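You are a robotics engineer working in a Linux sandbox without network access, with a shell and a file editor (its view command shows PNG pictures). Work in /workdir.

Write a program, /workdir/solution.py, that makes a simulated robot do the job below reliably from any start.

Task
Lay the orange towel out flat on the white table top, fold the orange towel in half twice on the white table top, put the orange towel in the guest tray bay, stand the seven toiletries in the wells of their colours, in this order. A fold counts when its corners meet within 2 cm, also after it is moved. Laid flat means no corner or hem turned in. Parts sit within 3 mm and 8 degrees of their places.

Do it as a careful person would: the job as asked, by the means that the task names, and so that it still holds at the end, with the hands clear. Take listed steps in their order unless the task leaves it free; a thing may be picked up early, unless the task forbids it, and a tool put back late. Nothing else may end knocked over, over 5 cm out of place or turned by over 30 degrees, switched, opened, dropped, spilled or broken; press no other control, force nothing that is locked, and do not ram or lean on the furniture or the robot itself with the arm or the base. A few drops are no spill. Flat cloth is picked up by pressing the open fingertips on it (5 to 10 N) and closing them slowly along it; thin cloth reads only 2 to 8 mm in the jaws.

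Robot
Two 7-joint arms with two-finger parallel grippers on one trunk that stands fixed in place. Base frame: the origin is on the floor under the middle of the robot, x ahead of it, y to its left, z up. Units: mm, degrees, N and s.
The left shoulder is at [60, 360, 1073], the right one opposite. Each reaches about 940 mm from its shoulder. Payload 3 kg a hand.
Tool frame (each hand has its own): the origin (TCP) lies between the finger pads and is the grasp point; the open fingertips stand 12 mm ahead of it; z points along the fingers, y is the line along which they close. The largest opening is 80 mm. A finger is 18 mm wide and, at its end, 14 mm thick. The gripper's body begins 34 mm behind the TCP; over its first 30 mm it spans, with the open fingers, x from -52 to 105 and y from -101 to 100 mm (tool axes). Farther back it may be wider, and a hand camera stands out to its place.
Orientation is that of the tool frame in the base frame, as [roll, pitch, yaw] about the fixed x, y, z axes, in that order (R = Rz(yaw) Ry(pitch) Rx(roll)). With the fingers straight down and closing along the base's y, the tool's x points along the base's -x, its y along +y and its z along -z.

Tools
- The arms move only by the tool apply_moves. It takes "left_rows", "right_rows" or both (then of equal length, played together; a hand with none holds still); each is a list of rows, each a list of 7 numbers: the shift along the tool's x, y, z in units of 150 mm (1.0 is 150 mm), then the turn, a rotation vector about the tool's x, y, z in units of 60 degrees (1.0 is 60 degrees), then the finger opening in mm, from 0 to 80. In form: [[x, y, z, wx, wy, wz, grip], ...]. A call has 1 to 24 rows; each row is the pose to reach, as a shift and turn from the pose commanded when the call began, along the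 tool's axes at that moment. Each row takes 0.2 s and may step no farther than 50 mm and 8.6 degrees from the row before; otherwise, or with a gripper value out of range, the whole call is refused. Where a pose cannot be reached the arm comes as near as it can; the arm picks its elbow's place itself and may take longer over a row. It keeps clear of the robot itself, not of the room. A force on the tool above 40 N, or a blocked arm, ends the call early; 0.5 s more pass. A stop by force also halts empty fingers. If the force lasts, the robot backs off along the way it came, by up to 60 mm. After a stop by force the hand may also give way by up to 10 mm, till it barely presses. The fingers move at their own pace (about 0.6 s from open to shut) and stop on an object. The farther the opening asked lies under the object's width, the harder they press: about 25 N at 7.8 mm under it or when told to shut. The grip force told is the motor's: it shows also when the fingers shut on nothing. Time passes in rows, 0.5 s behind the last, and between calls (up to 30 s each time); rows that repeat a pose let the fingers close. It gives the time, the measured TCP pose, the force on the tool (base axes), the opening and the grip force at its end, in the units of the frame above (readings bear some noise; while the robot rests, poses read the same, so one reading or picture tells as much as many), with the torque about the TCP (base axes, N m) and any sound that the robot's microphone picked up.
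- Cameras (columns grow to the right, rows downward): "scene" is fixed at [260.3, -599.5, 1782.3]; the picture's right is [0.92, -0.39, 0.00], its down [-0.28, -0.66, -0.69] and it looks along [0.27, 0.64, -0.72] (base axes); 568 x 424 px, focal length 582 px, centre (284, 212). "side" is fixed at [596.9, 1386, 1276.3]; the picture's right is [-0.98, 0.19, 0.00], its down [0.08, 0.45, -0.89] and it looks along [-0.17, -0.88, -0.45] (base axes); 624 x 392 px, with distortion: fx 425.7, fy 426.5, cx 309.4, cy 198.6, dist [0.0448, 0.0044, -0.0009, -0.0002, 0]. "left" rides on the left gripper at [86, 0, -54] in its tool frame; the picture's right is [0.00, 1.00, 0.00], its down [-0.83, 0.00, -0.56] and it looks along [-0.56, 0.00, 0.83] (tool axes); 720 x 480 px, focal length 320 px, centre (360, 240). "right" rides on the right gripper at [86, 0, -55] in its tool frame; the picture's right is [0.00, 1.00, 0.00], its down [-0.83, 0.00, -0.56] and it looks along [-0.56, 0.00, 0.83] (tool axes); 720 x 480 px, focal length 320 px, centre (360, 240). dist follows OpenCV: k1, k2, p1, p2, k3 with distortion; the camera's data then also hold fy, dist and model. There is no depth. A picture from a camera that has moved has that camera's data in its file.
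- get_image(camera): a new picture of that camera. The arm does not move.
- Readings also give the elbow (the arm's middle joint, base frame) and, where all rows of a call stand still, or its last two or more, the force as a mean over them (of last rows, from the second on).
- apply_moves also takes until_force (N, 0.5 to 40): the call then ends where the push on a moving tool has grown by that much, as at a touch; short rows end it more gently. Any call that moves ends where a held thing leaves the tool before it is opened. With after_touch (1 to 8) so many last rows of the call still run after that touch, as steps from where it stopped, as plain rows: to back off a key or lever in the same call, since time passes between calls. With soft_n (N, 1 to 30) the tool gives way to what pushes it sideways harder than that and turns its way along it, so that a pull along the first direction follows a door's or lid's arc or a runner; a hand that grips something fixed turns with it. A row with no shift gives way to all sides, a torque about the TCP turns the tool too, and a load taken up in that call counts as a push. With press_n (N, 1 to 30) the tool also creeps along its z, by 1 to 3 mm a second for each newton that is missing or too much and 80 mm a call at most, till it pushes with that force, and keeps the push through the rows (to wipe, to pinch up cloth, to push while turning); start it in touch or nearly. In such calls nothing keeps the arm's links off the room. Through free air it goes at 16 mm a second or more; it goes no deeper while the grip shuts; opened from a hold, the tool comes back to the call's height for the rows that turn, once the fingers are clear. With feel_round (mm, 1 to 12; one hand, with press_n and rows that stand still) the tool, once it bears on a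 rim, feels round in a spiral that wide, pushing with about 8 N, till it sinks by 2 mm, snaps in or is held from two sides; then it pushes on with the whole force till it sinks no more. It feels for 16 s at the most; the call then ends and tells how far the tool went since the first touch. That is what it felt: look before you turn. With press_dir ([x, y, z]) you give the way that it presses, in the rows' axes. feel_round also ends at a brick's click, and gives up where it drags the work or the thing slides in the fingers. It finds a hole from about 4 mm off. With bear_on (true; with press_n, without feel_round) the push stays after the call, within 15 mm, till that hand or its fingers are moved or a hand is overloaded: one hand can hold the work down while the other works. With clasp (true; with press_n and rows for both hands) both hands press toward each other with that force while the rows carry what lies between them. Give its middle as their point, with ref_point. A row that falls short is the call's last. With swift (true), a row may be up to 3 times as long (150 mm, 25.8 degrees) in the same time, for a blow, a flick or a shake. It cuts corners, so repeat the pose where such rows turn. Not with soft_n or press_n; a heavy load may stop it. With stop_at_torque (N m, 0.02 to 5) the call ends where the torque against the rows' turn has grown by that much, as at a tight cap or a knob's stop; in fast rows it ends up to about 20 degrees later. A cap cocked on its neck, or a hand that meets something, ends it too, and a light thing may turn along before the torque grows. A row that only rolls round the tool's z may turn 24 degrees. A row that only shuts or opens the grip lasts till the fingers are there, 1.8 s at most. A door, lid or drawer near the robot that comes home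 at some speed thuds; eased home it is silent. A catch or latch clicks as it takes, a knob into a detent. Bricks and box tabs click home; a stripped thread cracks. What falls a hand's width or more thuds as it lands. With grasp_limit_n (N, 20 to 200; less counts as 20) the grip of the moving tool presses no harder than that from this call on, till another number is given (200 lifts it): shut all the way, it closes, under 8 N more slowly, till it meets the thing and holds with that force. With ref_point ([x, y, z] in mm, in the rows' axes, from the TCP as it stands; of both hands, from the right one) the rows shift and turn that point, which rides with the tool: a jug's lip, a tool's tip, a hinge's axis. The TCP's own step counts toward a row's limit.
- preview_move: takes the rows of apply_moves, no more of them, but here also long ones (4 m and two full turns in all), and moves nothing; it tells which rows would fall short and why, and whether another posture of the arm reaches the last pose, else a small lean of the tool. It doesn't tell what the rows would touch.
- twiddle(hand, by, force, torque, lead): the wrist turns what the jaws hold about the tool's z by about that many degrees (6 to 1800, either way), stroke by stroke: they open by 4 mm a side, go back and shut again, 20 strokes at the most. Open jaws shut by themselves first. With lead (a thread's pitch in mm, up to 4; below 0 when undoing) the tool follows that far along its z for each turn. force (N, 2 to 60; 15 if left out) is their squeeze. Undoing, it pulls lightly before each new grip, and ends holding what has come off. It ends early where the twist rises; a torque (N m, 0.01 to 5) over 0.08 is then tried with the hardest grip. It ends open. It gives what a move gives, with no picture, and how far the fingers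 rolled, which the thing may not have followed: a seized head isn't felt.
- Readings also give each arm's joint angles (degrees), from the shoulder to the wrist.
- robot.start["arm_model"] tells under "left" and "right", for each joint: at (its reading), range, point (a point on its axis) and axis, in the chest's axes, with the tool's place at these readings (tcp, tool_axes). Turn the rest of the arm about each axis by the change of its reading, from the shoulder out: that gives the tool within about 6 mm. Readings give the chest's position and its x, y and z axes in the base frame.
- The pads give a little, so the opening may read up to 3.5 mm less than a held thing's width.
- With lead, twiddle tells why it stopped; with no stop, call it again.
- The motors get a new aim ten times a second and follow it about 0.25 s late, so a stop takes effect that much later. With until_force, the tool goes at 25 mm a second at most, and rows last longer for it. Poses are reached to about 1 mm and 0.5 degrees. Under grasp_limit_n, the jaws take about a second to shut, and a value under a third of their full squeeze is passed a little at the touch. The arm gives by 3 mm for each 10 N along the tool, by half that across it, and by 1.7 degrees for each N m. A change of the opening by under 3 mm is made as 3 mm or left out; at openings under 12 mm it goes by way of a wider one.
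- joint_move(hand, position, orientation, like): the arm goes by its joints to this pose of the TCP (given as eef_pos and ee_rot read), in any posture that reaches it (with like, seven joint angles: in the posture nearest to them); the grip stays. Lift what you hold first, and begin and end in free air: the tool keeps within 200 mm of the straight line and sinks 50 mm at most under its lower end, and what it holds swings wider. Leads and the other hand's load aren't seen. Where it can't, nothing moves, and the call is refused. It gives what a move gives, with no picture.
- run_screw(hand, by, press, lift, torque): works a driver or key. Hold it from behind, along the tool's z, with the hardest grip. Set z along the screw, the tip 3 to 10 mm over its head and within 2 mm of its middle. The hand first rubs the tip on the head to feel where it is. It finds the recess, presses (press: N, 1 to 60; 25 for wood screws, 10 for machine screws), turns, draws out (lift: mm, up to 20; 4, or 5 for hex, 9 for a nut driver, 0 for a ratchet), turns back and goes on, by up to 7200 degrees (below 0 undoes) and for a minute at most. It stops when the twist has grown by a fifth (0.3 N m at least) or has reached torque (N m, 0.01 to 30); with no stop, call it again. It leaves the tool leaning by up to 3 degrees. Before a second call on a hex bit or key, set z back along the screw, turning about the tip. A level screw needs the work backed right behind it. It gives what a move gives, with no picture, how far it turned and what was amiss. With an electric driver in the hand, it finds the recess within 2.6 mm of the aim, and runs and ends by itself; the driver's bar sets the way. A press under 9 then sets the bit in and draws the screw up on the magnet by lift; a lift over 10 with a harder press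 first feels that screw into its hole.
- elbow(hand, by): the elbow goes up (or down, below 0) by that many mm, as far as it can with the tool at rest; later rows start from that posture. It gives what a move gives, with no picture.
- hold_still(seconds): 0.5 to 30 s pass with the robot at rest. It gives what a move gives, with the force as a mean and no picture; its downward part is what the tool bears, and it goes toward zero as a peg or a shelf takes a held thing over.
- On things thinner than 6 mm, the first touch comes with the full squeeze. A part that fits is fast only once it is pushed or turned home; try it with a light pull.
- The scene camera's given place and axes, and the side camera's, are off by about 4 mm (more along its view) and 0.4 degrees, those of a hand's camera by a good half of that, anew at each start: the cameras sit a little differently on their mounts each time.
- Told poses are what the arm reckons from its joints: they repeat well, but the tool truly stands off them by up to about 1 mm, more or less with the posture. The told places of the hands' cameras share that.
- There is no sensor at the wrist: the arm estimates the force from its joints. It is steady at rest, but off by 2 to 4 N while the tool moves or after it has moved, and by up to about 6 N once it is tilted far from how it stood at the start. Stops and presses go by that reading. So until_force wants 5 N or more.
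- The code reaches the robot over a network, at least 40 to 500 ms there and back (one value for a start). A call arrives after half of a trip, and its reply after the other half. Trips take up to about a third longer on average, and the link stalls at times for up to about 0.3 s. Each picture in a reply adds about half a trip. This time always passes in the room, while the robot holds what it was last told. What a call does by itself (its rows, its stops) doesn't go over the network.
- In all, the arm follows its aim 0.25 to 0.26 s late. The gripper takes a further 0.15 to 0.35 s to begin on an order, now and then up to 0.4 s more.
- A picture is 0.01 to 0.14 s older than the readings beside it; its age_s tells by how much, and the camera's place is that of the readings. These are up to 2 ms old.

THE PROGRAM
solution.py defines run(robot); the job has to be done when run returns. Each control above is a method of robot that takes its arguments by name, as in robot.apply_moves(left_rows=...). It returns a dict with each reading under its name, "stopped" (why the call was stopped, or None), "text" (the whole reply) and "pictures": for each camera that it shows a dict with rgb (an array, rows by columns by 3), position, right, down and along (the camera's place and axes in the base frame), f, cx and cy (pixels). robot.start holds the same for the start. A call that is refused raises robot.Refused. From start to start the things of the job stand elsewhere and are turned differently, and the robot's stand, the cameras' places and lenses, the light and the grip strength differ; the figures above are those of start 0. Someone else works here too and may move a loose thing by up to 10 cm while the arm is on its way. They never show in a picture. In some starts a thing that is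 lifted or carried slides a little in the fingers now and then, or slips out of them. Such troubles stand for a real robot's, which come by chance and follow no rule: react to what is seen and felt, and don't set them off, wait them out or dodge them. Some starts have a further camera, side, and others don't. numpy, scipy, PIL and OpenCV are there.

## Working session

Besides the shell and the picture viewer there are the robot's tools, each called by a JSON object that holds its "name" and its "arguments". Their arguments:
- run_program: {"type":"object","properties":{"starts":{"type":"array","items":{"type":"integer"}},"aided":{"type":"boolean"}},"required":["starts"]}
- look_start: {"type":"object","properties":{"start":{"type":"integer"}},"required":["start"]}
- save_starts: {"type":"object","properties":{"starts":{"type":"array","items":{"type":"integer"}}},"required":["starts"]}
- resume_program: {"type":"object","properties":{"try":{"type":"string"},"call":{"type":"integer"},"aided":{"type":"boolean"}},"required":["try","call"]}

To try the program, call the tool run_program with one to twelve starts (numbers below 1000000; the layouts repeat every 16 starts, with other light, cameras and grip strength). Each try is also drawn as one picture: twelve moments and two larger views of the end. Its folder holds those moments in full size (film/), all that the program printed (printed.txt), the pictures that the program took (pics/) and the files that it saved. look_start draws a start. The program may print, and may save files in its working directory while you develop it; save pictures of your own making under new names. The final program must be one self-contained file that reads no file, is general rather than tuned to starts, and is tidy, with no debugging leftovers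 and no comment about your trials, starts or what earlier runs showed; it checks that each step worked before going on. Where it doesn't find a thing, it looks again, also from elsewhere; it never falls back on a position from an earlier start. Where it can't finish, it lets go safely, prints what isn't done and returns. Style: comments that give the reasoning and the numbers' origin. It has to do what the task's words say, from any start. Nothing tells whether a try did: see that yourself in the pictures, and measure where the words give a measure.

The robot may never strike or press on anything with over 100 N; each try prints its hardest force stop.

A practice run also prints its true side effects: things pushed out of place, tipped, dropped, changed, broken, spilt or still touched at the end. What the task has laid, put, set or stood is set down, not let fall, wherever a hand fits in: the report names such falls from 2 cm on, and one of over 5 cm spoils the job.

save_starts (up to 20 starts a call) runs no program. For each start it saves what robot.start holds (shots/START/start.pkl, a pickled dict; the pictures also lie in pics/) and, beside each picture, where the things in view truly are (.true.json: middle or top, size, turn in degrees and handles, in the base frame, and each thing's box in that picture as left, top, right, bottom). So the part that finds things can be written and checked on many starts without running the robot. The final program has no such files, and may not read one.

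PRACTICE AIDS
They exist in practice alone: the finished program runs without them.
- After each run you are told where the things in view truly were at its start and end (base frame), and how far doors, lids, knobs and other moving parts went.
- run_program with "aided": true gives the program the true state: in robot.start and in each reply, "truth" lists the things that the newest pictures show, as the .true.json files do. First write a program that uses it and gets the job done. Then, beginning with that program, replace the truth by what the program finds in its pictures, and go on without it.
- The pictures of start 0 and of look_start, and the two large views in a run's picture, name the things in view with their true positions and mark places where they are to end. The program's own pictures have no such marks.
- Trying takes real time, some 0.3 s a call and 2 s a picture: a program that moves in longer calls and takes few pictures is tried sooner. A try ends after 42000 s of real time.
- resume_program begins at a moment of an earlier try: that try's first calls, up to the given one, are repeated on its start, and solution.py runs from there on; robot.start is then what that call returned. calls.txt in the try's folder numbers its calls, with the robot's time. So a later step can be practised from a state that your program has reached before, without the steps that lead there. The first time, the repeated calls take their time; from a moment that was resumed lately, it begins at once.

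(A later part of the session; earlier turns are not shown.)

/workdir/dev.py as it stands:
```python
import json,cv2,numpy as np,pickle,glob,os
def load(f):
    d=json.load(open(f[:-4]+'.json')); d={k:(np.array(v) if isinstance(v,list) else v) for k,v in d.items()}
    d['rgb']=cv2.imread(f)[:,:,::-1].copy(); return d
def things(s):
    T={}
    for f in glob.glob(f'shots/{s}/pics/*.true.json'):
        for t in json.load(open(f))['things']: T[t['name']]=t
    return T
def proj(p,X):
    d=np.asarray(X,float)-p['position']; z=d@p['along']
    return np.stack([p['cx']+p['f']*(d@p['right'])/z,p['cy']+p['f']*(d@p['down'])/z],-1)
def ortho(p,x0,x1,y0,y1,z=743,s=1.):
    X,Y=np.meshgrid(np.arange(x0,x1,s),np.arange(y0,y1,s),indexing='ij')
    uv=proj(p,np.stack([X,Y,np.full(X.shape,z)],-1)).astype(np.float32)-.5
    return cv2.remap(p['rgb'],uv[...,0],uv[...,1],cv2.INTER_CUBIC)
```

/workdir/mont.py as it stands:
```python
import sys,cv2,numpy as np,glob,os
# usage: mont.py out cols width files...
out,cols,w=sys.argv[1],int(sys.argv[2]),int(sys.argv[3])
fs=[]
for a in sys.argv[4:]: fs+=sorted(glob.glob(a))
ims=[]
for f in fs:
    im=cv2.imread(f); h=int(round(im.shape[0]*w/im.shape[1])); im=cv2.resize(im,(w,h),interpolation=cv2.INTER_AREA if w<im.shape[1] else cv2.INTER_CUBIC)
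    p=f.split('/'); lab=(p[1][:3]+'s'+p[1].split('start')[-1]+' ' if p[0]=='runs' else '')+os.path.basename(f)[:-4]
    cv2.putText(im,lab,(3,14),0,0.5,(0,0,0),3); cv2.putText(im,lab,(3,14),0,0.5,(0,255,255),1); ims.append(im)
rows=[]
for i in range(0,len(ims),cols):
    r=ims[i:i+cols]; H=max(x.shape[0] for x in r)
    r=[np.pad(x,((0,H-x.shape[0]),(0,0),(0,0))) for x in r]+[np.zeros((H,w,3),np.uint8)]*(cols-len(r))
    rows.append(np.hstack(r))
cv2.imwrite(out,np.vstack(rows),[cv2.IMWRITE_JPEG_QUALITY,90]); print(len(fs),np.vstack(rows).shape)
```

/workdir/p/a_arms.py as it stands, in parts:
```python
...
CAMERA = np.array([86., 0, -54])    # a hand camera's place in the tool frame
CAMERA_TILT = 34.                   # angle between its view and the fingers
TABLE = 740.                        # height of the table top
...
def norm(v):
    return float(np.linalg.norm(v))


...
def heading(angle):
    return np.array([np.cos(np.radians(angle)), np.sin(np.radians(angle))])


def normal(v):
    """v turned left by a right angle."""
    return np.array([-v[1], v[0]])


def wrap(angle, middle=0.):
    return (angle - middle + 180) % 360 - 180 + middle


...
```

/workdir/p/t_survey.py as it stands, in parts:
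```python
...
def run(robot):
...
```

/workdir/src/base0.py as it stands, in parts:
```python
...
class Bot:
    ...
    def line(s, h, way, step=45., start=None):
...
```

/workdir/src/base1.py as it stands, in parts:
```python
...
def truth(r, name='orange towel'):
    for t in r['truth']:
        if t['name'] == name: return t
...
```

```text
truly, at the start (base frame, mm): orange towel middle [689.0, 71.0, 762.0], its own corners [[625.0, 48.0, 743.0], [682.0, -41.0, 744.0], [805.0, 195.0, 744.0], [581.0, 98.0, 763.0]], 27% lying open; white table top top [715.0, -60.0, 740.0], turned -90.0 degrees; guest tray bay top [590.0, -318.0, 746.0], turned -90.0 degrees; green shampoo miniature middle [793.0, -366.0, 782.0], turned -135.0 degrees; yellow conditioner miniature middle [883.0, -309.0, 782.0], turned 124.0 degrees; blue shower gel miniature middle [889.0, -125.0, 777.0], turned 74.0 degrees; pink body lotion miniature middle [838.0, -205.0, 777.0], turned -99.0 degrees; purple bath foam miniature middle [856.0, -439.0, 785.0], turned -33.0 degrees; white hand wash miniature middle [716.0, -174.0, 779.0], turned -153.0 degrees; red face cream pot middle [788.0, -57.0, 765.0], turned 176.0 degrees
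truly, at the end (base frame, mm): orange towel middle [689.0, 71.0, 762.0], its own corners [[625.0, 48.0, 743.0], [682.0, -41.0, 744.0], [805.0, 195.0, 744.0], [581.0, 98.0, 763.0]], 27% lying open; white table top top [715.0, -60.0, 740.0], turned -90.0 degrees; guest tray bay top [590.0, -318.0, 746.0], turned -90.0 degrees; green shampoo miniature middle [793.0, -366.0, 782.0], turned -135.0 degrees; yellow conditioner miniature middle [883.0, -309.0, 782.0], turned 124.0 degrees; blue shower gel miniature middle [889.0, -125.0, 777.0], turned 74.0 degrees; pink body lotion miniature middle [838.0, -205.0, 777.0], turned -99.0 degrees; purple bath foam miniature middle [856.0, -439.0, 785.0], turned -33.0 degrees; white hand wash miniature middle [716.0, -174.0, 779.0], turned -153.0 degrees; red face cream pot middle [788.0, -57.0, 765.0], turned 176.0 degrees; bamboo guest tray middle [590.0, -350.0, 753.0], turned -90.0 degrees; hand towel middle [982.0, -105.0, 965.0], its own corners [[987.0, -246.0, 828.0], [994.0, 35.0, 835.0], [974.0, 27.0, 853.0], [974.0, -244.0, 859.0]], 8% lying open
left [ 492.3  280.  1139.8    0.   -20.     0.    80. ] [-0.   0.2  0.4 -0.   0.1  0.1] [  8.  -8.   1. 115.   3.  93.   9.] [95.0, 354.0, 1398.2]
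right [ 492.3 -280.  1139.8    0.   -20.     0.    80. ] [ 0.1  1.  -0.  -0.1 -0.  -0.1] [-35. -11.  41. 115.   9.  94.   3.] [90.1, -315.0, 1394.8]
right [ 642.  -480.  1010.1    0.    -4.     0.    80. ] [-0.4 -0.4  0.1  0.   0.1 -0.1] [-44.  16.  35. 110. -11.  62.  -4.] [201.9, -430.9, 1357.9]
right [ 642.  -260.  1010.1    0.    -4.     0.    80. ] [-0.3  0.5 -0.   0.   0.1 -0.2] [-27.  16.  40. 110. -11.  62.  17.] [216.2, -381.0, 1358.8]
right [ 642.   -40.  1010.1    0.    -4.     0.    80. ] [-0.2  0.1 -0.   0.   0.2 -0.2] [ -5.  31.  41.  91. -20.  69.  40.] [281.9, -324.1, 1310.0]
right [ 616.1 -390.   947.1    0.   -34.     0.    80. ] [ 0.6  0.4  0.2 -0.   0.1  0.1] [-30.  35.  35.  91. -16.  94.   9.] [288.8, -440.0, 1292.0]
right [ 631.1 -455.   817.1    0.   -34.     0.    80. ] [-0.  -0.1 -0.3 -0.   0.   0.1] [-29.  49.  27.  87. -23.  84.   5.] [329.0, -467.9, 1223.9]
left [646.1 110.  977.1   0.  -34.    0.   80. ] [ 0.3 -0.5 -0.3 -0.1 -0.1  0.1] [ 17.  45.   4.  64.   9. 104.  20.] [327.1, 273.1, 1239.1]

start 27: the program ran to its end; ended at 26 s after 19 calls; force stops 0; side effects: none; picture: runs/024_start27/film.png
truly, at the start (base frame, mm): orange towel middle [479.0, 157.0, 759.0], its own corners [[443.0, 102.0, 743.0], [538.0, 50.0, 747.0], [512.0, 310.0, 744.0], [312.0, 180.0, 744.0]], 33% lying open; white table top top [615.0, -60.0, 740.0], turned -90.0 degrees; guest tray bay top [490.0, -318.0, 746.0], turned -90.0 degrees; green shampoo miniature middle [600.0, -561.0, 782.0], turned 118.0 degrees; yellow conditioner miniature middle [744.0, -355.0, 782.0], turned 34.0 degrees; blue shower gel miniature middle [877.0, -425.0, 777.0], turned 71.0 degrees; pink body lotion miniature middle [846.0, -256.0,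 777.0], turned -168.0 degrees; purple bath foam miniature middle [680.0, -150.0, 785.0], turned -50.0 degrees; white hand wash miniature middle [732.0, 17.0, 779.0], turned -22.0 degrees; red face cream pot middle [699.0, -80.0, 765.0], turned 75.0 degrees; bamboo guest tray middle [490.0, -350.0, 753.0], turned -90.0 degrees; hand towel middle [882.0, -106.0, 965.0], its own corners [[887.0, -246.0, 828.0], [894.0, 35.0, 835.0], [874.0, 27.0, 853.0], [874.0, -244.0, 859.0]], 8% lying open
truly, at the end (base frame, mm): orange towel middle [479.0, 157.0, 759.0], its own corners [[443.0, 102.0, 743.0], [538.0, 50.0, 747.0], [512.0, 310.0, 744.0], [312.0, 180.0, 744.0]], 33% lying open; white table top top [615.0, -60.0, 740.0], turned -90.0 degrees; guest tray bay top [490.0, -318.0, 746.0], turned -90.0 degrees; green shampoo miniature middle [600.0, -561.0, 782.0], turned 118.0 degrees; yellow conditioner miniature middle [744.0, -355.0, 782.0], turned 34.0 degrees; blue shower gel miniature middle [877.0, -425.0, 777.0], turned 71.0 degrees; pink body lotion miniature middle [846.0, -256.0, 777.0], turned -168.0 degrees; purple bath foam miniature middle [680.0, -150.0, 785.0], turned -50.0 degrees; white hand wash miniature middle [732.0, 17.0, 779.0], turned -22.0 degrees; red face cream pot middle [699.0, -80.0, 765.0], turned 75.0 degrees; bamboo guest tray middle [490.0, -350.0, 753.0], turned -90.0 degrees; hand towel middle [882.0, -106.0, 965.0], its own corners [[887.0, -246.0, 828.0], [894.0, 35.0, 835.0], [874.0, 27.0, 853.0], [874.0, -244.0, 859.0]], 8% lying open
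left [ 492.3  280.  1139.8    0.   -20.     0.    80. ] [-0.6 -0.4  0.4 -0.1  0.1  0. ] [ 11.  -9.  -2. 116.   3.  93.   9.] [94.0, 355.9, 1398.3]
right [ 492.3 -280.  1139.8    0.   -20.     0.    80. ] [-0.3  0.6 -0.   0.   0.2 -0.1] [  3.  -9.   6. 116.   4.  93.   8.] [93.1, -350.0, 1398.1]
right [ 617.  -480.  1010.1    0.    -4.     0.    80. ] [-0.5 -0.3 -0.4  0.  -0.1 -0.1] [ -7.   9.  -5. 115.  -0.  60. -12.] [190.0, -383.8, 1371.0]
right [ 617.  -260.  1010.1    0.    -4.     0.    80. ] [-0.1  0.3  0.3  0.   0.  -0.1] [  6.   9.   5. 116.  -0.  60.  10.] [188.0, -341.0, 1373.0]
right [ 617.   -40.  1010.1    0.    -4.     0.    80. ] [-0.3  0.3 -0.3  0.   0.  -0.1] [19. 22. 12. 98. -3. 64. 31.] [236.1, -280.9, 1336.9]
right [ 516.1 -390.   947.1    0.   -34.     0.    80. ] [-0.1 -0.2  0.4 -0.   0.1 -0.2] [ -3.  14.  -0. 117.  -2.  83.  -2.] [215.8, -368.0, 1360.1]
right [ 531.1 -455.   817.1    0.   -34.     0.    80. ] [-0.1  0.1 -0.2 -0.   0.1 -0.2] [ -6.  31.  -3. 114.  -4.  69.  -7.] [290.0, -389.9, 1302.9]
left [546.1 110.  977.1   0.  -34.    0.   80. ] [-0.7 -0.3  0.2  0.  -0.   0.2] [21. 24.  2. 97. 12. 90. 20.] [252.1, 283.9, 1326.1]
```

```bash
cd /workdir && ls runs/024_start21/pics | grep png | tr '\n' ' '; python3 - <<'E'
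import glob,subprocess
fs=[]
for s in (21,22,26):
    fs+=[f for f in sorted(glob.glob(f'runs/024_start{s}/pics/*.png')) if '000_' not in f and 'scene' not in f]
subprocess.run(['python3','mont.py','v/m.jpg','4','480']+fs)
E
```

```text
000_left.png 000_right.png 000_scene.png 000_side.png 003_left.png 004_right.png 008_right.png 010_right.png 013_right.png 016_right.png 018_right.png 019_scene.png 023_left.png 24 (1920, 1920, 3)
```

View /workdir/v/m.jpg

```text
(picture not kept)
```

```bash
cd /workdir && python3 - <<'E'
from dev import *
import pickle
rows=[]
for s,f in ((21,'010_right'),(22,'011_right'),(26,'010_right')):
    p=load(f'runs/024_start{s}/pics/{f}.png'); T=pickle.load(open(f'runs/024_start{s}/truth.pkl','rb'))
    r=[]
    for n,t in T.items():
        if 'miniature' in n or 'pot' in n:
            c=np.array(t['centre']); d=c-p['position']; a=d/np.linalg.norm(d); rt=np.cross(a,[0,0,1]); rt/=np.linalg.norm(rt)
            # vertical plane through the bottle, facing the camera
            U,V=np.meshgrid(np.arange(-30,30,.25),np.arange(855,725,-.25))
            X=np.array([c[0],c[1],0])+U[...,None]*rt+V[...,None]*np.array([0,0,1.])
            uv=proj(p,X).astype(np.float32)-.5
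            im=cv2.remap(p['rgb'],uv[...,0],uv[...,1],cv2.INTER_CUBIC).copy()
            for z in (740,740+t['size'][2]): cv2.line(im,(0,int((855-z)*4)),(10,int((855-z)*4)),(255,255,0))
            r.append(im)
    rows.append(np.hstack(r))
cv2.imwrite('v/m.jpg',np.vstack(rows)[...,::-1])
p=load('runs/024_start22/pics/016_right.png')
a=ortho(p,360,720,-520,-190,766,.4)
p=load('runs/024_start22/pics/019_right.png')
b=ortho(p,360,720,-520,-390,766,.4)
cv2.imwrite('v/a.png',np.hstack([a,b])[...,::-1])
E
```

```text
(no output)
```

View /workdir/v/m.jpg

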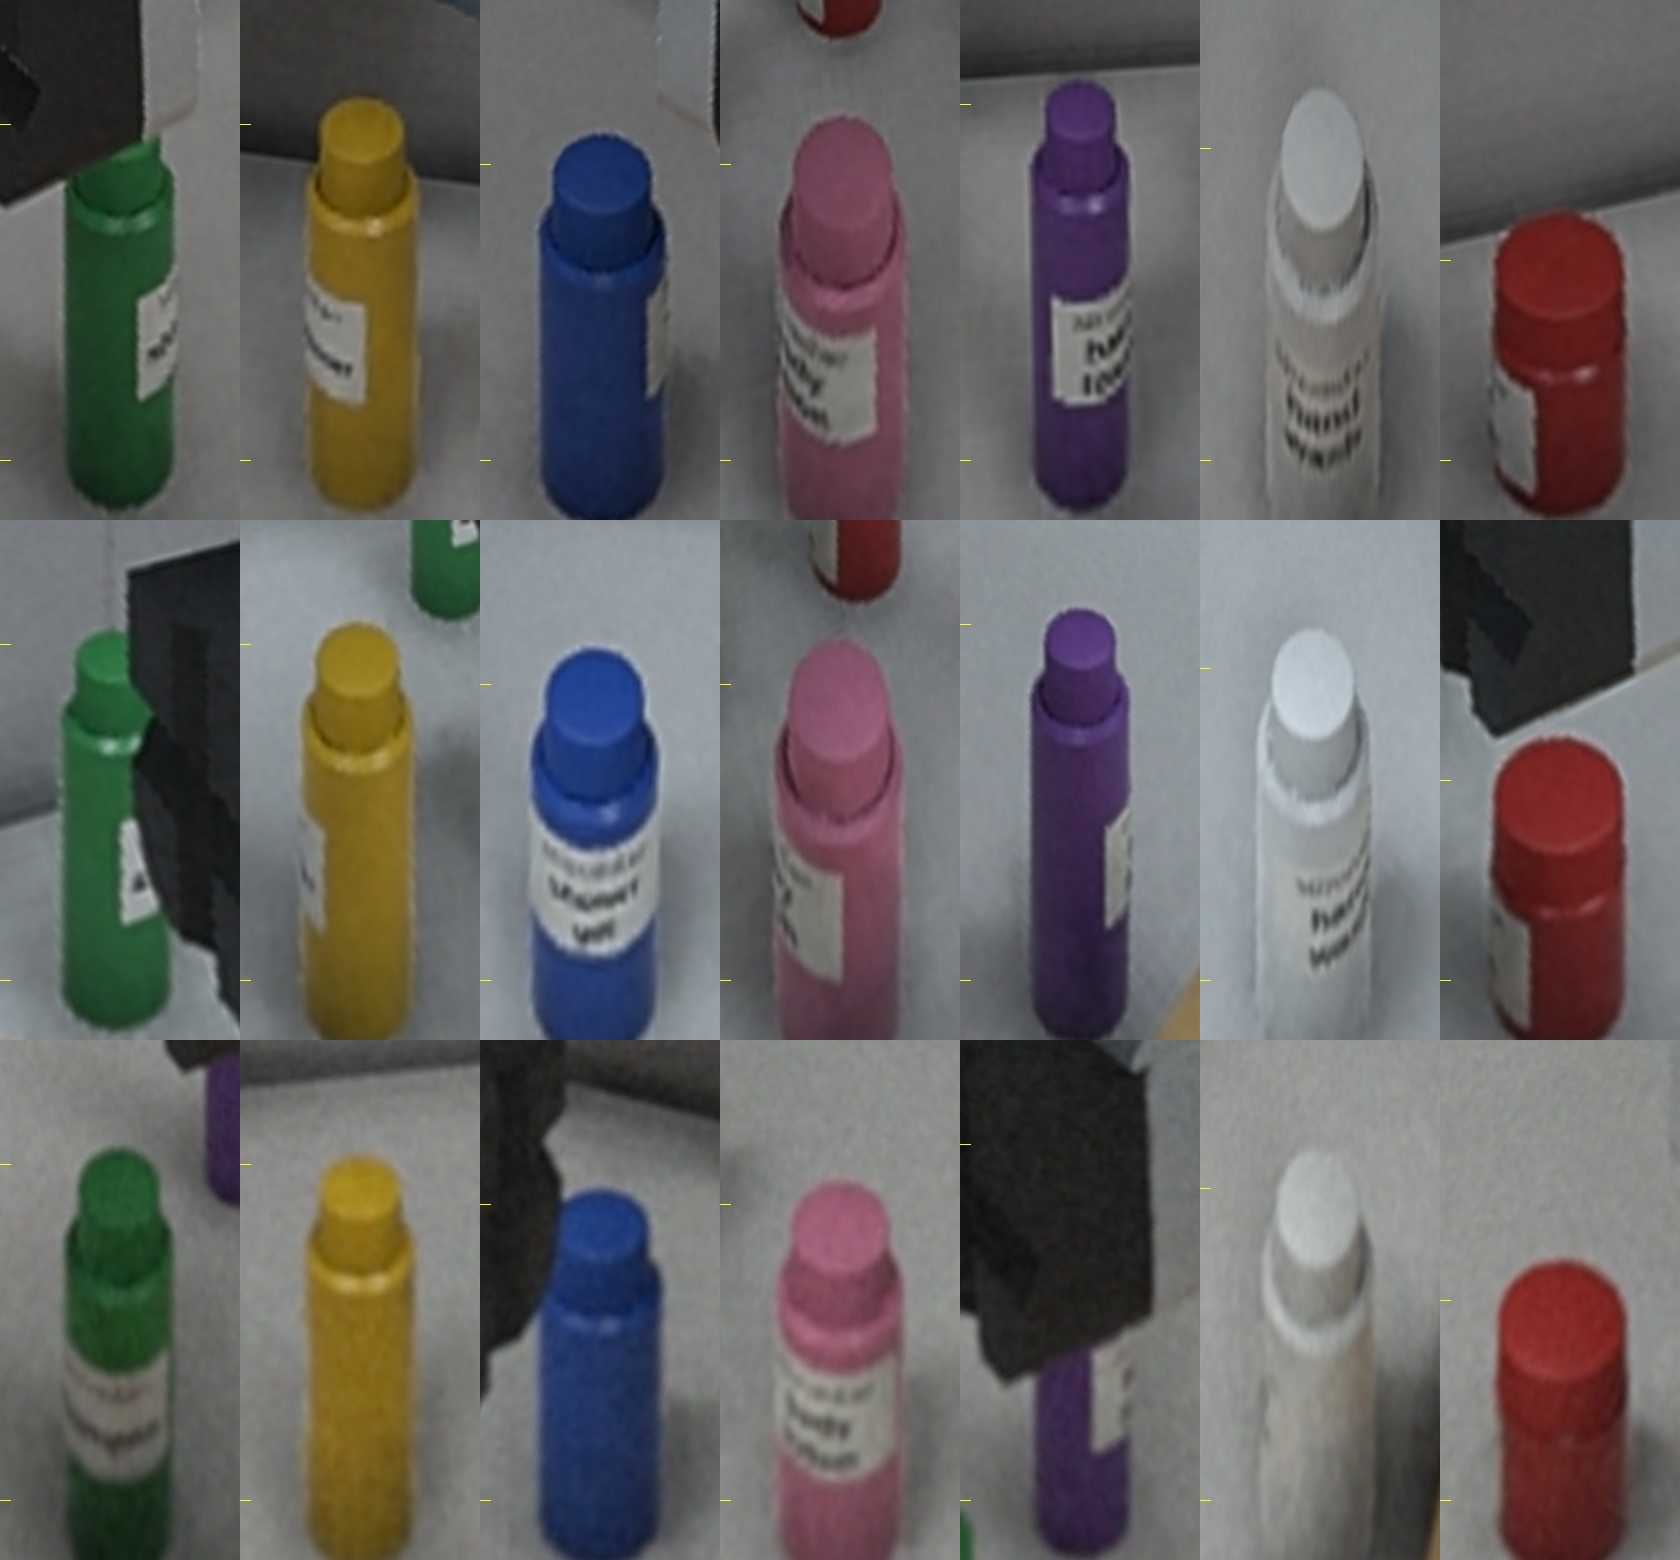

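View /workdir/v/a.png

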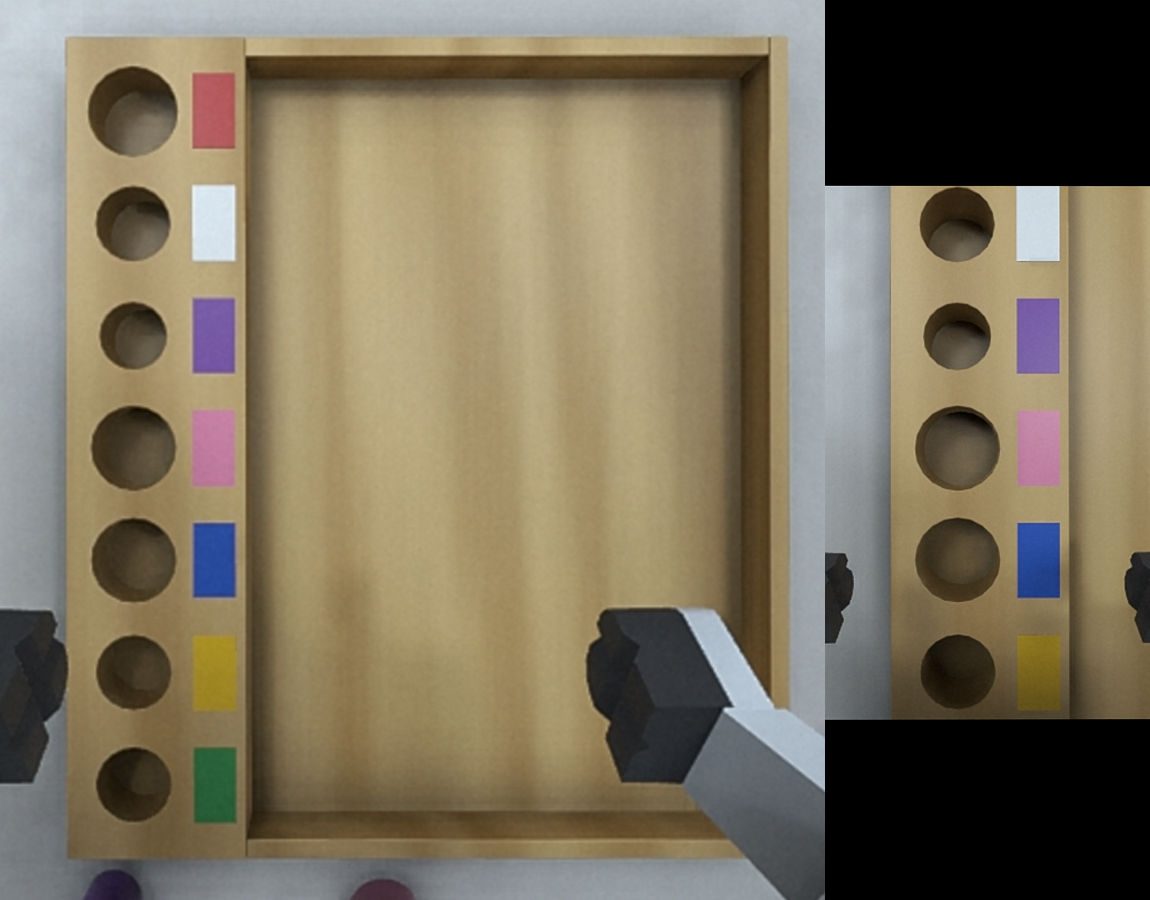

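```bash
cd /workdir && cat > p/b_see.py <<'E'

# ---------------------------------------------------------------- pictures

# Hue range and least saturation of each colour, after balancing on the white table.
COLOURS = {'red': (-12, 8, .5), 'towel': (10, 29, .3), 'bamboo': (30, 50, .25), 'yellow': (41, 62, .66),
           'green': (110, 160, .35), 'blue': (212, 240, .5), 'purple': (255, 295, .3), 'pink': (312, 347, .25)}


def box_corners(box):
    return np.array(list(itertools.product(*box)), float)


def finger_boxes(opening):
    """Tip and shank of both fingers as (x, y, z) ranges in the tool frame."""
    half = opening / 2
    return [((-width, width), sorted((side * (half + inner), side * (half + outer))), along)
            for side in (-1, 1) for width, inner, outer, along in ((10, 0, 15, (-10, 12)), (12, 4, 27, (-34, -6)))]


class Picture:
    """A hand camera's picture, white-balanced, with the camera's geometry."""

    def __init__(self, shot, opening=80):
        self.position = np.array(shot['position'], float)
        self.turn = np.array([shot['right'], shot['down'], shot['along']], float)
        self.focal, self.centre = shot['f'], np.array([shot['cx'], shot['cy']]) - .5
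        rgb = shot['rgb'].astype(np.float32)
        # The brighter half of the nearly grey pixels is table top.
        some = rgb[::4, ::4].reshape(-1, 3)
        grey = some[some.min(1) >= min(.75, np.percentile(some.min(1) / (some.max(1) + 1), 90)) * (some.max(1) + 1)]
        self.rgb = rgb / np.median(grey[grey.max(1) >= np.median(grey.max(1))], 0)
        self.hue, self.saturation, self.value = cv2.split(
            cv2.cvtColor(cv2.GaussianBlur(self.rgb, (0, 0), .7), cv2.COLOR_RGB2HSV))
        # The hand's own fingers hide a part; the margin is for the camera's uncertain mount.
        s, c = np.sin(np.radians(CAMERA_TILT)), np.cos(np.radians(CAMERA_TILT))
        tool = np.array([[0, 1, 0], [-c, 0, -s], [-s, 0, c]])
        self.clear = np.ones(rgb.shape[:2], np.float32)
        for box in finger_boxes(opening):
            self.cover(self.clear, self.position + (box_corners(box) - CAMERA) @ tool.T @ self.turn, 6)

    def project(self, points):
        d = (np.asarray(points, float) - self.position) @ self.turn.T
        return self.centre + self.focal * d[..., :2] / np.maximum(d[..., 2:], 1e-3)

    def cover(self, image, points, margin):
        """Sets the outline of a convex body, and a margin in pixels round it, to zero."""
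        hull = cv2.convexHull(np.clip(self.project(points), -5000, 5000).round().astype(np.int32))
        cv2.fillConvexPoly(image, hull, 0)
        cv2.polylines(image, [hull], True, 0, 2 * margin + 1)

    def colour(self, name):
        low, high, saturation = COLOURS[name]
        inside = ((self.hue - low) % 360 < high - low) & (self.saturation > saturation) & (self.value > .12)
        return inside.astype(np.float32)

    def sample(self, image, points):
        """The image's values at a two-dimensional array of points in space; zero outside the picture."""
        uv = self.project(points).astype(np.float32)
        return cv2.remap(image, uv[..., 0], uv[..., 1], cv2.INTER_LINEAR)


def grid(xs, ys, z):
    x, y = np.meshgrid(xs, ys, indexing='ij')
    return np.stack([x, y, np.full(x.shape, float(z))], -1)


def largest(mask):
    labels, count = ndimage.label(mask)
    return labels == 1 + np.argmax(np.bincount(labels.ravel())[1:]) if count else mask


def ring(radius, count=16):
    return radius * heading(np.arange(count) * 360 / count).T


def raised(xy, z):
    return np.concatenate([xy, np.broadcast_to(z, xy.shape[:-1])[..., None]], -1)


def climb(score, start, step):
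    """The nearest maximum of a function of a few lengths."""
    simplex = np.vstack([start, start + step * np.eye(len(start))])
    best = optimize.minimize(lambda p: -score(p), start, method='Nelder-Mead',
                             options=dict(initial_simplex=simplex, xatol=.05, fatol=1e-4))
    return best.x, -best.fun


# ---------------------------------------------------------------- table and tray

def table_edge(pictures, axis, start, sign, across):
    """The first straight, long drop in whiteness met going from `start` along an axis; None if unseen."""
    along = start + sign * np.arange(0, 900., 2)
    points = grid(along, np.arange(*across, 4.), TABLE)
    points = points if axis == 0 else points[..., [1, 0, 2]]
    drops = []
    for picture in pictures:
        white = picture.sample(picture.rgb.min(2), points)
        seen = picture.sample(picture.clear, points) > .99
        drops.append(np.ma.masked_array(1 - white[3:] / (white[:-3] + .01), ~(seen[3:] & seen[:-3])))
    drops = np.ma.concatenate(drops, axis=1)
    drop = np.where(drops.count(1) > 20, np.ma.median(drops, axis=1).filled(0), 0)
    found = np.nonzero((drop > .15) & (drop == ndimage.maximum_filter1d(drop, 7)))[0]
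    return along[found[0]] + 3 * sign if len(found) else None


class Tray:
    """The tray's place. Its u axis runs along the row of wells, and v from the wells to the bay.

    Sizes as measured on the tray: 330 x 290 outside, 26 high, floors 6 thick; the bay is 314 x 210;
    the wells share the bay's length evenly, and each has a 30 x 17 colour patch beside it.
    """
    HALF = np.array([165., 145.])
    RIM, FLOOR = TABLE + 26, TABLE + 6
    BAY, BAY_HALF = np.array([0., 32.]), np.array([157., 105.])
    ROW = (np.arange(7) - 3) * 314 / 7
    WELL, PATCH, PATCH_HALF = -118.6, -86.5, np.array([15., 8.5])

    def __init__(self, centre, angle, order=None):
        self.centre, self.angle, self.order = np.array(centre, float), angle, order

    def point(self, uv):
        u = heading(self.angle)
        return self.centre + np.asarray(uv, float) @ np.array([u, normal(u)])

    def local(self, xy):
        u = heading(self.angle)
        return (np.asarray(xy, float) - self.centre) @ np.array([u, normal(u)]).T

    def outline(self):
        return self.point(box_corners(zip(-self.HALF, self.HALF)))

    def well(self, name):
        return self.point([self.ROW[self.order.index(name)], self.WELL])

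    def patch(self, index, scale=1.):
        """Points that fill the colour patch of a well."""
        inside = grid(np.linspace(-1, 1, 5), np.linspace(-1, 1, 4), 0)[..., :2] * self.PATCH_HALF * scale
        return raised(self.point(inside + [self.ROW[index], self.PATCH]), self.RIM)

    @classmethod
    def find(cls, picture):
        """From a picture that shows most of the tray: its outline, then the side that has the patches."""
        points = grid(np.arange(150, 1100., 2), picture.position[1] + np.arange(-700, 700., 2), cls.RIM)
        labels, count = ndimage.label(ndimage.binary_opening(picture.sample(picture.colour('bamboo'), points) > .5))
        masks = [(picture.saturation < .15).astype(np.float32) if name == 'white' else picture.colour(name)
                 for name in BOTTLES]
        for label in range(1, count + 1):
            blob = points[labels == label][:, :2].astype(np.float32)
            if len(blob) * 4 < 50000:
                continue
            centre, size, angle = cv2.minAreaRect(blob)
            if np.abs(np.sort(size) - np.sort(2 * cls.HALF)).max() > 45:
                continue
            for quarter, shift in itertools.product(range(4), (0, -8, 8)):
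                tray = cls(centre, wrap(angle + 90 * quarter))
                tray.centre = tray.point([0, shift])
                match = np.array([[picture.sample(mask, tray.patch(i, .6)).mean() for mask in masks] for i in range(7)])
                wells, names = optimize.linear_sum_assignment(-match)
                if np.sum(match[wells, names] > .5) >= 6:
                    tray.order = [list(BOTTLES)[i] for i in names]
                    return tray.refined(picture, 14)
        return None

    def refined(self, picture, reach=6):
        """The tray shifted and turned so that the rims of its wells and patches lie on the picture's edges."""
        spots, across = [], []
        for u, name in zip(self.ROW, self.order):
            spots.append([u, self.WELL] + ring(BOTTLES[name].radius + 1, 20))
            across.append(ring(1, 20))
            for side in ring(1, 4).round():
                spots.append([u, self.PATCH] + (side + np.linspace(-.7, .7, 5)[:, None] * normal(side)) * self.PATCH_HALF)
                across.append(np.tile(side, (5, 1)))
        spots, across = np.vstack(spots), np.vstack(across)
        pixel = (picture.position[2] - self.RIM) / picture.focal
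        image = np.log(picture.rgb + .05)

        def moved(p):       # p: shift of the wells' row along u and v, and of its end across it
            tray = Tray(self.centre, self.angle + np.degrees(p[2] / 135), self.order)
            tray.centre += self.point([p[0], self.WELL + p[1]]) - tray.point([0, self.WELL])
            return tray

        def score(p, blurred, width):
            points = raised(moved(p).point(spots + np.array([-width, width])[:, None, None] * across), self.RIM)
            seen = picture.sample(picture.clear, points).min(0)
            contrast = np.linalg.norm(np.diff(picture.sample(blurred, points), axis=0)[0], axis=-1)
            return np.sum(seen * np.tanh(contrast / .6)) / max(seen.sum(), 80)

        coarse = cv2.GaussianBlur(image, (0, 0), 1.5 / pixel)
        shifts = np.arange(-reach, reach + 1, 2.)
        p = max(itertools.product(shifts, shifts, [0.]), key=lambda q: score(q, coarse, 2.5))
        p = climb(lambda q: score(q, coarse, 2.5), np.array(p), 2.)[0]
        fine = cv2.GaussianBlur(image, (0, 0), .8)
        p, match = climb(lambda q: score(q, fine, 1.2 * pixel), p, .7)
        tray = moved(p)
        tray.match = match
        return tray


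# ---------------------------------------------------------------- bottles

class Bottle:
    """Sizes as measured on the toiletries; the caps are 14 high."""

    def __init__(self, name, diameter, height, cap):
        self.name, self.radius, self.height, self.cap = name, diameter / 2, height, cap / 2

    def rims(self, inset=0.):
        """Rings round the body and the cap, from the middle of the foot."""
        shoulder = self.height - 17
        levels = [(self.radius, 1), (self.radius, 9), (self.radius, shoulder - 7), (self.radius, shoulder),
                  (self.cap, self.height - 7), (self.cap, self.height - .5)]
        return np.vstack([raised(ring(radius - inset), z) for radius, z in levels])

    def find(self, picture, places, floor=TABLE, ignore=None):
        """The best of the places (x, y) for this bottle standing upright, refined, and a score up to 1."""
        clear = picture.clear if ignore is None else picture.clear * ignore
        score = self.cap_score(picture, clear) if self.name == 'white' else self.colour_score(picture, clear)
        feet = raised(places, floor)
        first = np.concatenate([score(part) for part in np.array_split(feet, len(feet) // 20000 + 1)])
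        return climb(lambda xy: score(np.array([[*xy, floor]]))[0], places[np.argmax(first)], 1.5)

    def colour_score(self, picture, clear):
        """The share of the rims that has the bottle's colour. A label lowers it but doesn't shift its peak."""
        mask = cv2.GaussianBlur(picture.colour(self.name) * clear, (0, 0), 1.)
        rims, axis = self.rims(1.), raised(np.zeros((4, 2)), np.linspace(5, self.height - 5, 4))

        def score(feet):
            result = np.zeros(len(feet))
            likely = picture.sample(mask, feet[:, None] + axis).sum(1) > .5
            if likely.any():
                result[likely] = picture.sample(mask, feet[likely, None] + rims).mean(1)
            return result
        return score

    def cap_score(self, picture, clear):
        """White on white shows by the cap's lit top: an even, colourless disc, brighter than all round it."""
        light = cv2.GaussianBlur(np.log(picture.rgb.mean(2) + .02), (0, 0), .8)
        plain = clear * (picture.saturation < .15)
        circles = raised(np.vstack([ring(self.cap + d) for d in (-self.cap / 2, -2, 2)]), self.height)

        def score(feet):
            points = feet[:, None] + circles
            core, inner, outer = np.split(picture.sample(light, points), 3, axis=1)
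            even = np.exp(-(np.hstack([core, inner]).std(1) / .12) ** 2)
            return np.tanh((inner - outer) / .1).mean(1) * even * picture.sample(plain, points[:, :32]).mean(1) ** 3
        return score


BOTTLES = {bottle.name: bottle for bottle in (
    Bottle('red', 34, 50, 33), Bottle('blue', 32, 74, 25), Bottle('pink', 32, 74, 25), Bottle('white', 28, 78, 21),
    Bottle('yellow', 28, 84, 21), Bottle('green', 28, 84, 21), Bottle('purple', 25, 89, 18))}

E
cat > tv.py <<'E'
import sys,time,pickle
from dev import *
exec(open('p/a_arms.py').read()+open('p/b_see.py').read())
np.set_printoptions(precision=1,suppress=True,linewidth=200)
for s in range(16,28):
    d=f'runs/024_start{s}'; T=pickle.load(open(d+'/truth.pkl','rb')); T.update(things(s-16))
    fs=[f for f in sorted(glob.glob(d+'/pics/*.png')) if '000_' not in f and 'scene' not in f]
    P=[Picture(load(f)) for f in fs]; tx,ty,_=T['white table top']['top']
    t0=time.time(); o=[]
    for i in (0,1,5):
        tr=Tray.find(P[i])
        o.append(None if tr is None else (np.array([*(tr.centre-[tx-125,ty-290]),tr.angle]),round(float(tr.match),2)))
        if tr: tray=tr
    t2=tray.refined(P[6]); o.append((np.array([*(t2.centre-[tx-125,ty-290]),t2.angle]),round(float(t2.match),2)))
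    c=T['orange towel']['centre']
    e=[table_edge(P[:5]+P[7:],0,c[0],-1,(ty-100,ty+500)),table_edge(P[:5],0,c[0],1,(ty-400,ty+500)),table_edge(P[:5],1,c[1],1,(tx-280,tx+200)),table_edge(P[:5],1,ty-450,-1,(tx-280,tx+200))]
    print(s,*[f'{x[0]} {x[1]}' if x else x for x in o],''.join(n[0] for n in tray.order),[None if a is None else int(a-b) for a,b in zip(e,(tx,tx,ty,ty))],round(time.time()-t0,1))
    places=grid(np.arange(tx-320,tx+310,3.),np.arange(ty-590,ty+300,3.),0)[...,:2].reshape(-1,2)
    if len(sys.argv)>1:
      for n,b in BOTTLES.items():
        t=[v for k,v in T.items() if k.startswith(n) and 'table' not in k][0]; o=[]
        for p in P[1:5]:
            ig=np.ones_like(p.clear)
            for i in range(7): p.cover(ig,tray.patch(i,1.2).reshape(-1,3),1)
            xy,sc=b.find(p,places,ignore=ig); o.append(f'{xy-t["centre"][:2]} {sc:.2f}')
        if n in sys.argv[1] or sys.argv[1]=='all': print('    ',n,*o)
E
python3 tv.py white,yellow
```

```text
16 [-5.5  2.3  0.3] 0.77 [0.5 1.2 0.2] 0.83 [-4.6  0.2  0.1] 0.7 [-2.9 -1.  -0. ] 0.57 rwppbyg [-334, 318, None, -597] 0.8
     white [-471.6   97.6] 0.57 [-9.4 -3.1] 0.76 [-40.3  13.3] 0.52 [-10.3   7.2] 0.74
     yellow [-1.2 -4.2] 0.61 [-12.5 -12.4] 0.51 [-11.   -0.1] 0.45 [-10.7   5. ] 0.53
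17 None [-1.  -1.  -0.1] 0.78 [-0.3 -0.3 -0.1] 0.67 [-0.1  0.8 -0.2] 0.44 rwppbyg [-331, 331, 595, -601] 0.7
     white [-0.4 -1.3] 0.89 [-199.    32.7] 0.60 [-2.3 -1. ] 0.93 [-150.   114.3] 0.44
     yellow [-1.   2.2] 0.27 [-27.2 -38.1] 0.46 [-42.7 -27.6] 0.40 [-4.2 -2.1] 0.64
18 None [-0.1 -1.8 -0.1] 0.81 [ 0.6 -1.2  0. ] 0.75 [ 0.5  0.4 -0.1] 0.56 rwppbyg [-332, 328, 609, -603] 0.7
     white [-0.9 -2.1] 0.91 [ -16.6 -107.9] 0.51 [-1.6 -1.4] 0.90 [-2.8 -0.9] 0.94
     yellow [-3.5 -4.7] 0.59 [-71.8 -49.5] 0.12 [-1.9 -1.4] 0.66 [ 0.8 -2.6] 0.36
19 None [-2.2  1.7  0.1] 0.86 [-0.9  0.8  0.1] 0.83 [-0.1  0.4 -0.1] 0.67 rwppbyg [-328, 324, 600, -597] 0.7
     white [-444.7 -590.9] 0.47 [-200.3 -653.3] 0.52 [-3.4 -0.1] 0.87 [-4.5 -0.3] 0.64
     yellow [-7.9  1.9] 0.61 [-5.3 -1.1] 0.66 [-64.6  36. ] 0.28 [-5.9  6.5] 0.69
20 None [-3.6  1.1  0.2] 0.77 [-2.4  1.4  0.2] 0.71 [-2.3  1.7  0.1] 0.5 rwppbyg [-328, 326, 602, -599] 0.7
     white [-471.3 -605.1] 0.52 [-243.2 -250.9] 0.48 [-5.9  2.9] 0.79 [-5.7  0.9] 0.52
     yellow [-16.1  -8.1] 0.47 [-10.5 -14. ] 0.48 [-6.3 -0.4] 0.58 [-6.2  3.6] 0.59
21 None [1.4 0.8 0. ] 0.83 [1.4 0.9 0.1] 0.83 [1.3 1.  0. ] 0.79 rwppbyg [-331, 329, 600, -597] 0.8
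     white [-0.3 -1.2] 0.91 [ 183.8 -237.8] 0.53 [-1.4 -0.5] 0.91 [171.7  -2.5] 0.60
     yellow [-1.8 -3.2] 0.59 [-3.5 -2.9] 0.62 [-3.9 -1.8] 0.64 [-71.2  33.6] 0.20
22 None [-1.2  2.3  0.1] 0.82 [-1.1  2.   0. ] 0.81 [-1.1  1.6  0.1] 0.78 rwppbyg [-327, 327, 598, -597] 0.8
     white [-3.5  0.6] 0.89 [ -99.7 -513.6] 0.56 [-3.9  0.1] 0.90 [-3.9  1.8] 0.79
     yellow [-9.1  2.4] 0.58 [-18.2  -6.7] 0.56 [-6.6  1.7] 0.63 [-6.1  5.2] 0.64
23 None [-1.7 -0.  -0.1] 0.82 [-1.1 -0.2 -0.1] 0.71 [-0.6 -1.5 -0.1] 0.46 rwppbyg [-328, 322, 601, -597] 0.8
     white [-7.9 -3.9] 0.82 [-272.7   21.1] 0.50 [-7.  -2.7] 0.86 [-7.5  2.3] 0.85
     yellow [ -6.  -15.4] 0.42 [ -4.2 -11.1] 0.61 [-8.1 -7.8] 0.57 [-25.4  10.7] 0.40
24 None [-0.7  0.7 -0.1] 0.81 [-0.5 -0.1 -0.1] 0.68 [ 2.  -1.4 -0.2] 0.45 rwppbyg [-329, 323, 597, -597] 0.9
     white [-459.  -231.2] 0.52 [-104.7 -458.2] 0.50 [-3.6 -6.3] 0.82 [-5.2 -3.5] 0.66
     yellow [-14.   -0.6] 0.52 [-23.  -13.8] 0.39 [-9.7  1.8] 0.57 [-7.9  7.9] 0.61
25 None [-1.6  0.4 -0. ] 0.85 [-0.6 -0.3 -0. ] 0.84 [-0.1 -0.9 -0.1] 0.75 rwppbyg [-333, 327, 599, -597] 0.9
     white [-3.3 -1.2] 0.93 [-3.2 -1.9] 0.93 [-3.8 -2. ] 0.92 [-4.3  0.5] 0.77
     yellow [-3.5 -2.5] 0.55 [-19.8 -69. ] 0.17 [-0.7 -0.2] 0.53 [-2.5  0.2] 0.56
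26 None [-2.3  3.1 -0.1] 0.78 [-1.5  2.4 -0. ] 0.72 [-0.4  1.5 -0.1] 0.53 rwppbyg [-333, 321, 599, -595] 0.7
     white [-5.5 -0. ] 0.80 [-3.2 -4.1] 0.92 [-3.7 -0. ] 0.80 [-4.8  3.2] 0.82
     yellow [-16.7   1.8] 0.55 [-74.7 -36.4] 0.19 [-10.1   4. ] 0.58 [-7.9  8.8] 0.55
27 None [-4.7  1.9 -0.1] 0.82 [-4.1  1.1 -0.1] 0.75 [-1.5  2.4 -0.3] 0.52 rwppbyg [-333, 323, 606, -597] 0.7
     white [-417.9 -603.4] 0.54 [-158.3 -664. ] 0.47 [-6.5  0.2] 0.87 [-7.5 -0.4] 0.63
     yellow [-10.4   2. ] 0.61 [-6.5 -0.6] 0.60 [-7.7  2.1] 0.65 [-7.8  4.5] 0.68
```

```bash
cd /workdir && python3 - <<'E'
from dev import *
from scipy.spatial.transform import Rotation as Rot
for s in range(6):
    d=pickle.load(open(f'shots/{s}/start.pkl','rb'))
    for h in ('left','right'):
        R=Rot.from_euler('xyz',d[h+'_ee_rot'],degrees=True).as_matrix(); p=d['pictures'][h]
        print(s,h,(R.T@(np.array(p['position'])-d[h+'_eef_pos'])).round(1),(R.T@p['along']).round(3),(R.T@p['right']).round(3),p['f'],p['cx'],p['cy'],d[h+'_finger_gap'])
ims=[]
for s in (16,21,22):
    f=sorted(glob.glob(f'runs/024_start{s}/pics/*_left.png'))[1]
    im=cv2.imread(f)[320:450]; im=np.hstack([im[:,140:260],im[:,460:580]])
    im=(255*(im/255.)**.6).astype(np.uint8)
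    ims.append(cv2.resize(im,None,fx=4,fy=4,interpolation=cv2.INTER_CUBIC))
cv2.imwrite('v/m.jpg',np.vstack(ims))
E
```

```text
0 left [ 85.8   0.7 -54.1] [-0.561 -0.     0.828] [0.    1.    0.001] 320.5 360.0 240.0 80.1
0 right [ 84.7  -0.3 -52.9] [-0.561  0.001  0.828] [ 0.001  1.    -0.   ] 320.5 360.0 240.0 80.1
1 left [ 85.   -0.4 -54.1] [-0.565 -0.001  0.825] [-0.001  1.     0.001] 320.5 360.0 240.0 79.9
1 right [ 86.1  -0.5 -53.4] [-0.564 -0.003  0.826] [-0.001  1.     0.002] 320.5 360.0 240.0 79.9
2 left [ 85.7   1.  -54.3] [-0.562 -0.     0.827] [0. 1. 0.] 320.5 360.0 240.0 79.9
2 right [ 85.1  -0.3 -54. ] [-0.562  0.001  0.827] [ 0.002  1.    -0.   ] 320.5 360.0 240.0 79.9
3 left [ 84.8  -0.7 -53.8] [-0.563 -0.001  0.826] [-0.001  1.     0.   ] 320.5 360.0 240.0 80.0
3 right [ 86.3   0.  -53.2] [-0.562  0.     0.827] [-0.001  1.    -0.001] 320.5 360.0 240.0 80.0
4 left [ 86.   -0.8 -54.2] [-0.562 -0.001  0.827] [-0.     1.     0.001] 320.5 360.0 240.0 79.9
4 right [ 85.8   0.8 -53. ] [-0.563  0.     0.826] [-0.  1. -0.] 320.5 360.0 240.0 79.9
5 left [ 85.2   1.  -54.1] [-0.563 -0.002  0.827] [-0.002  1.     0.001] 320.5 360.0 240.0 79.9
5 right [ 85.3  -0.7 -53.3] [-0.562 -0.001  0.827] [-0.001  1.     0.001] 320.5 360.0 240.0 79.9
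```

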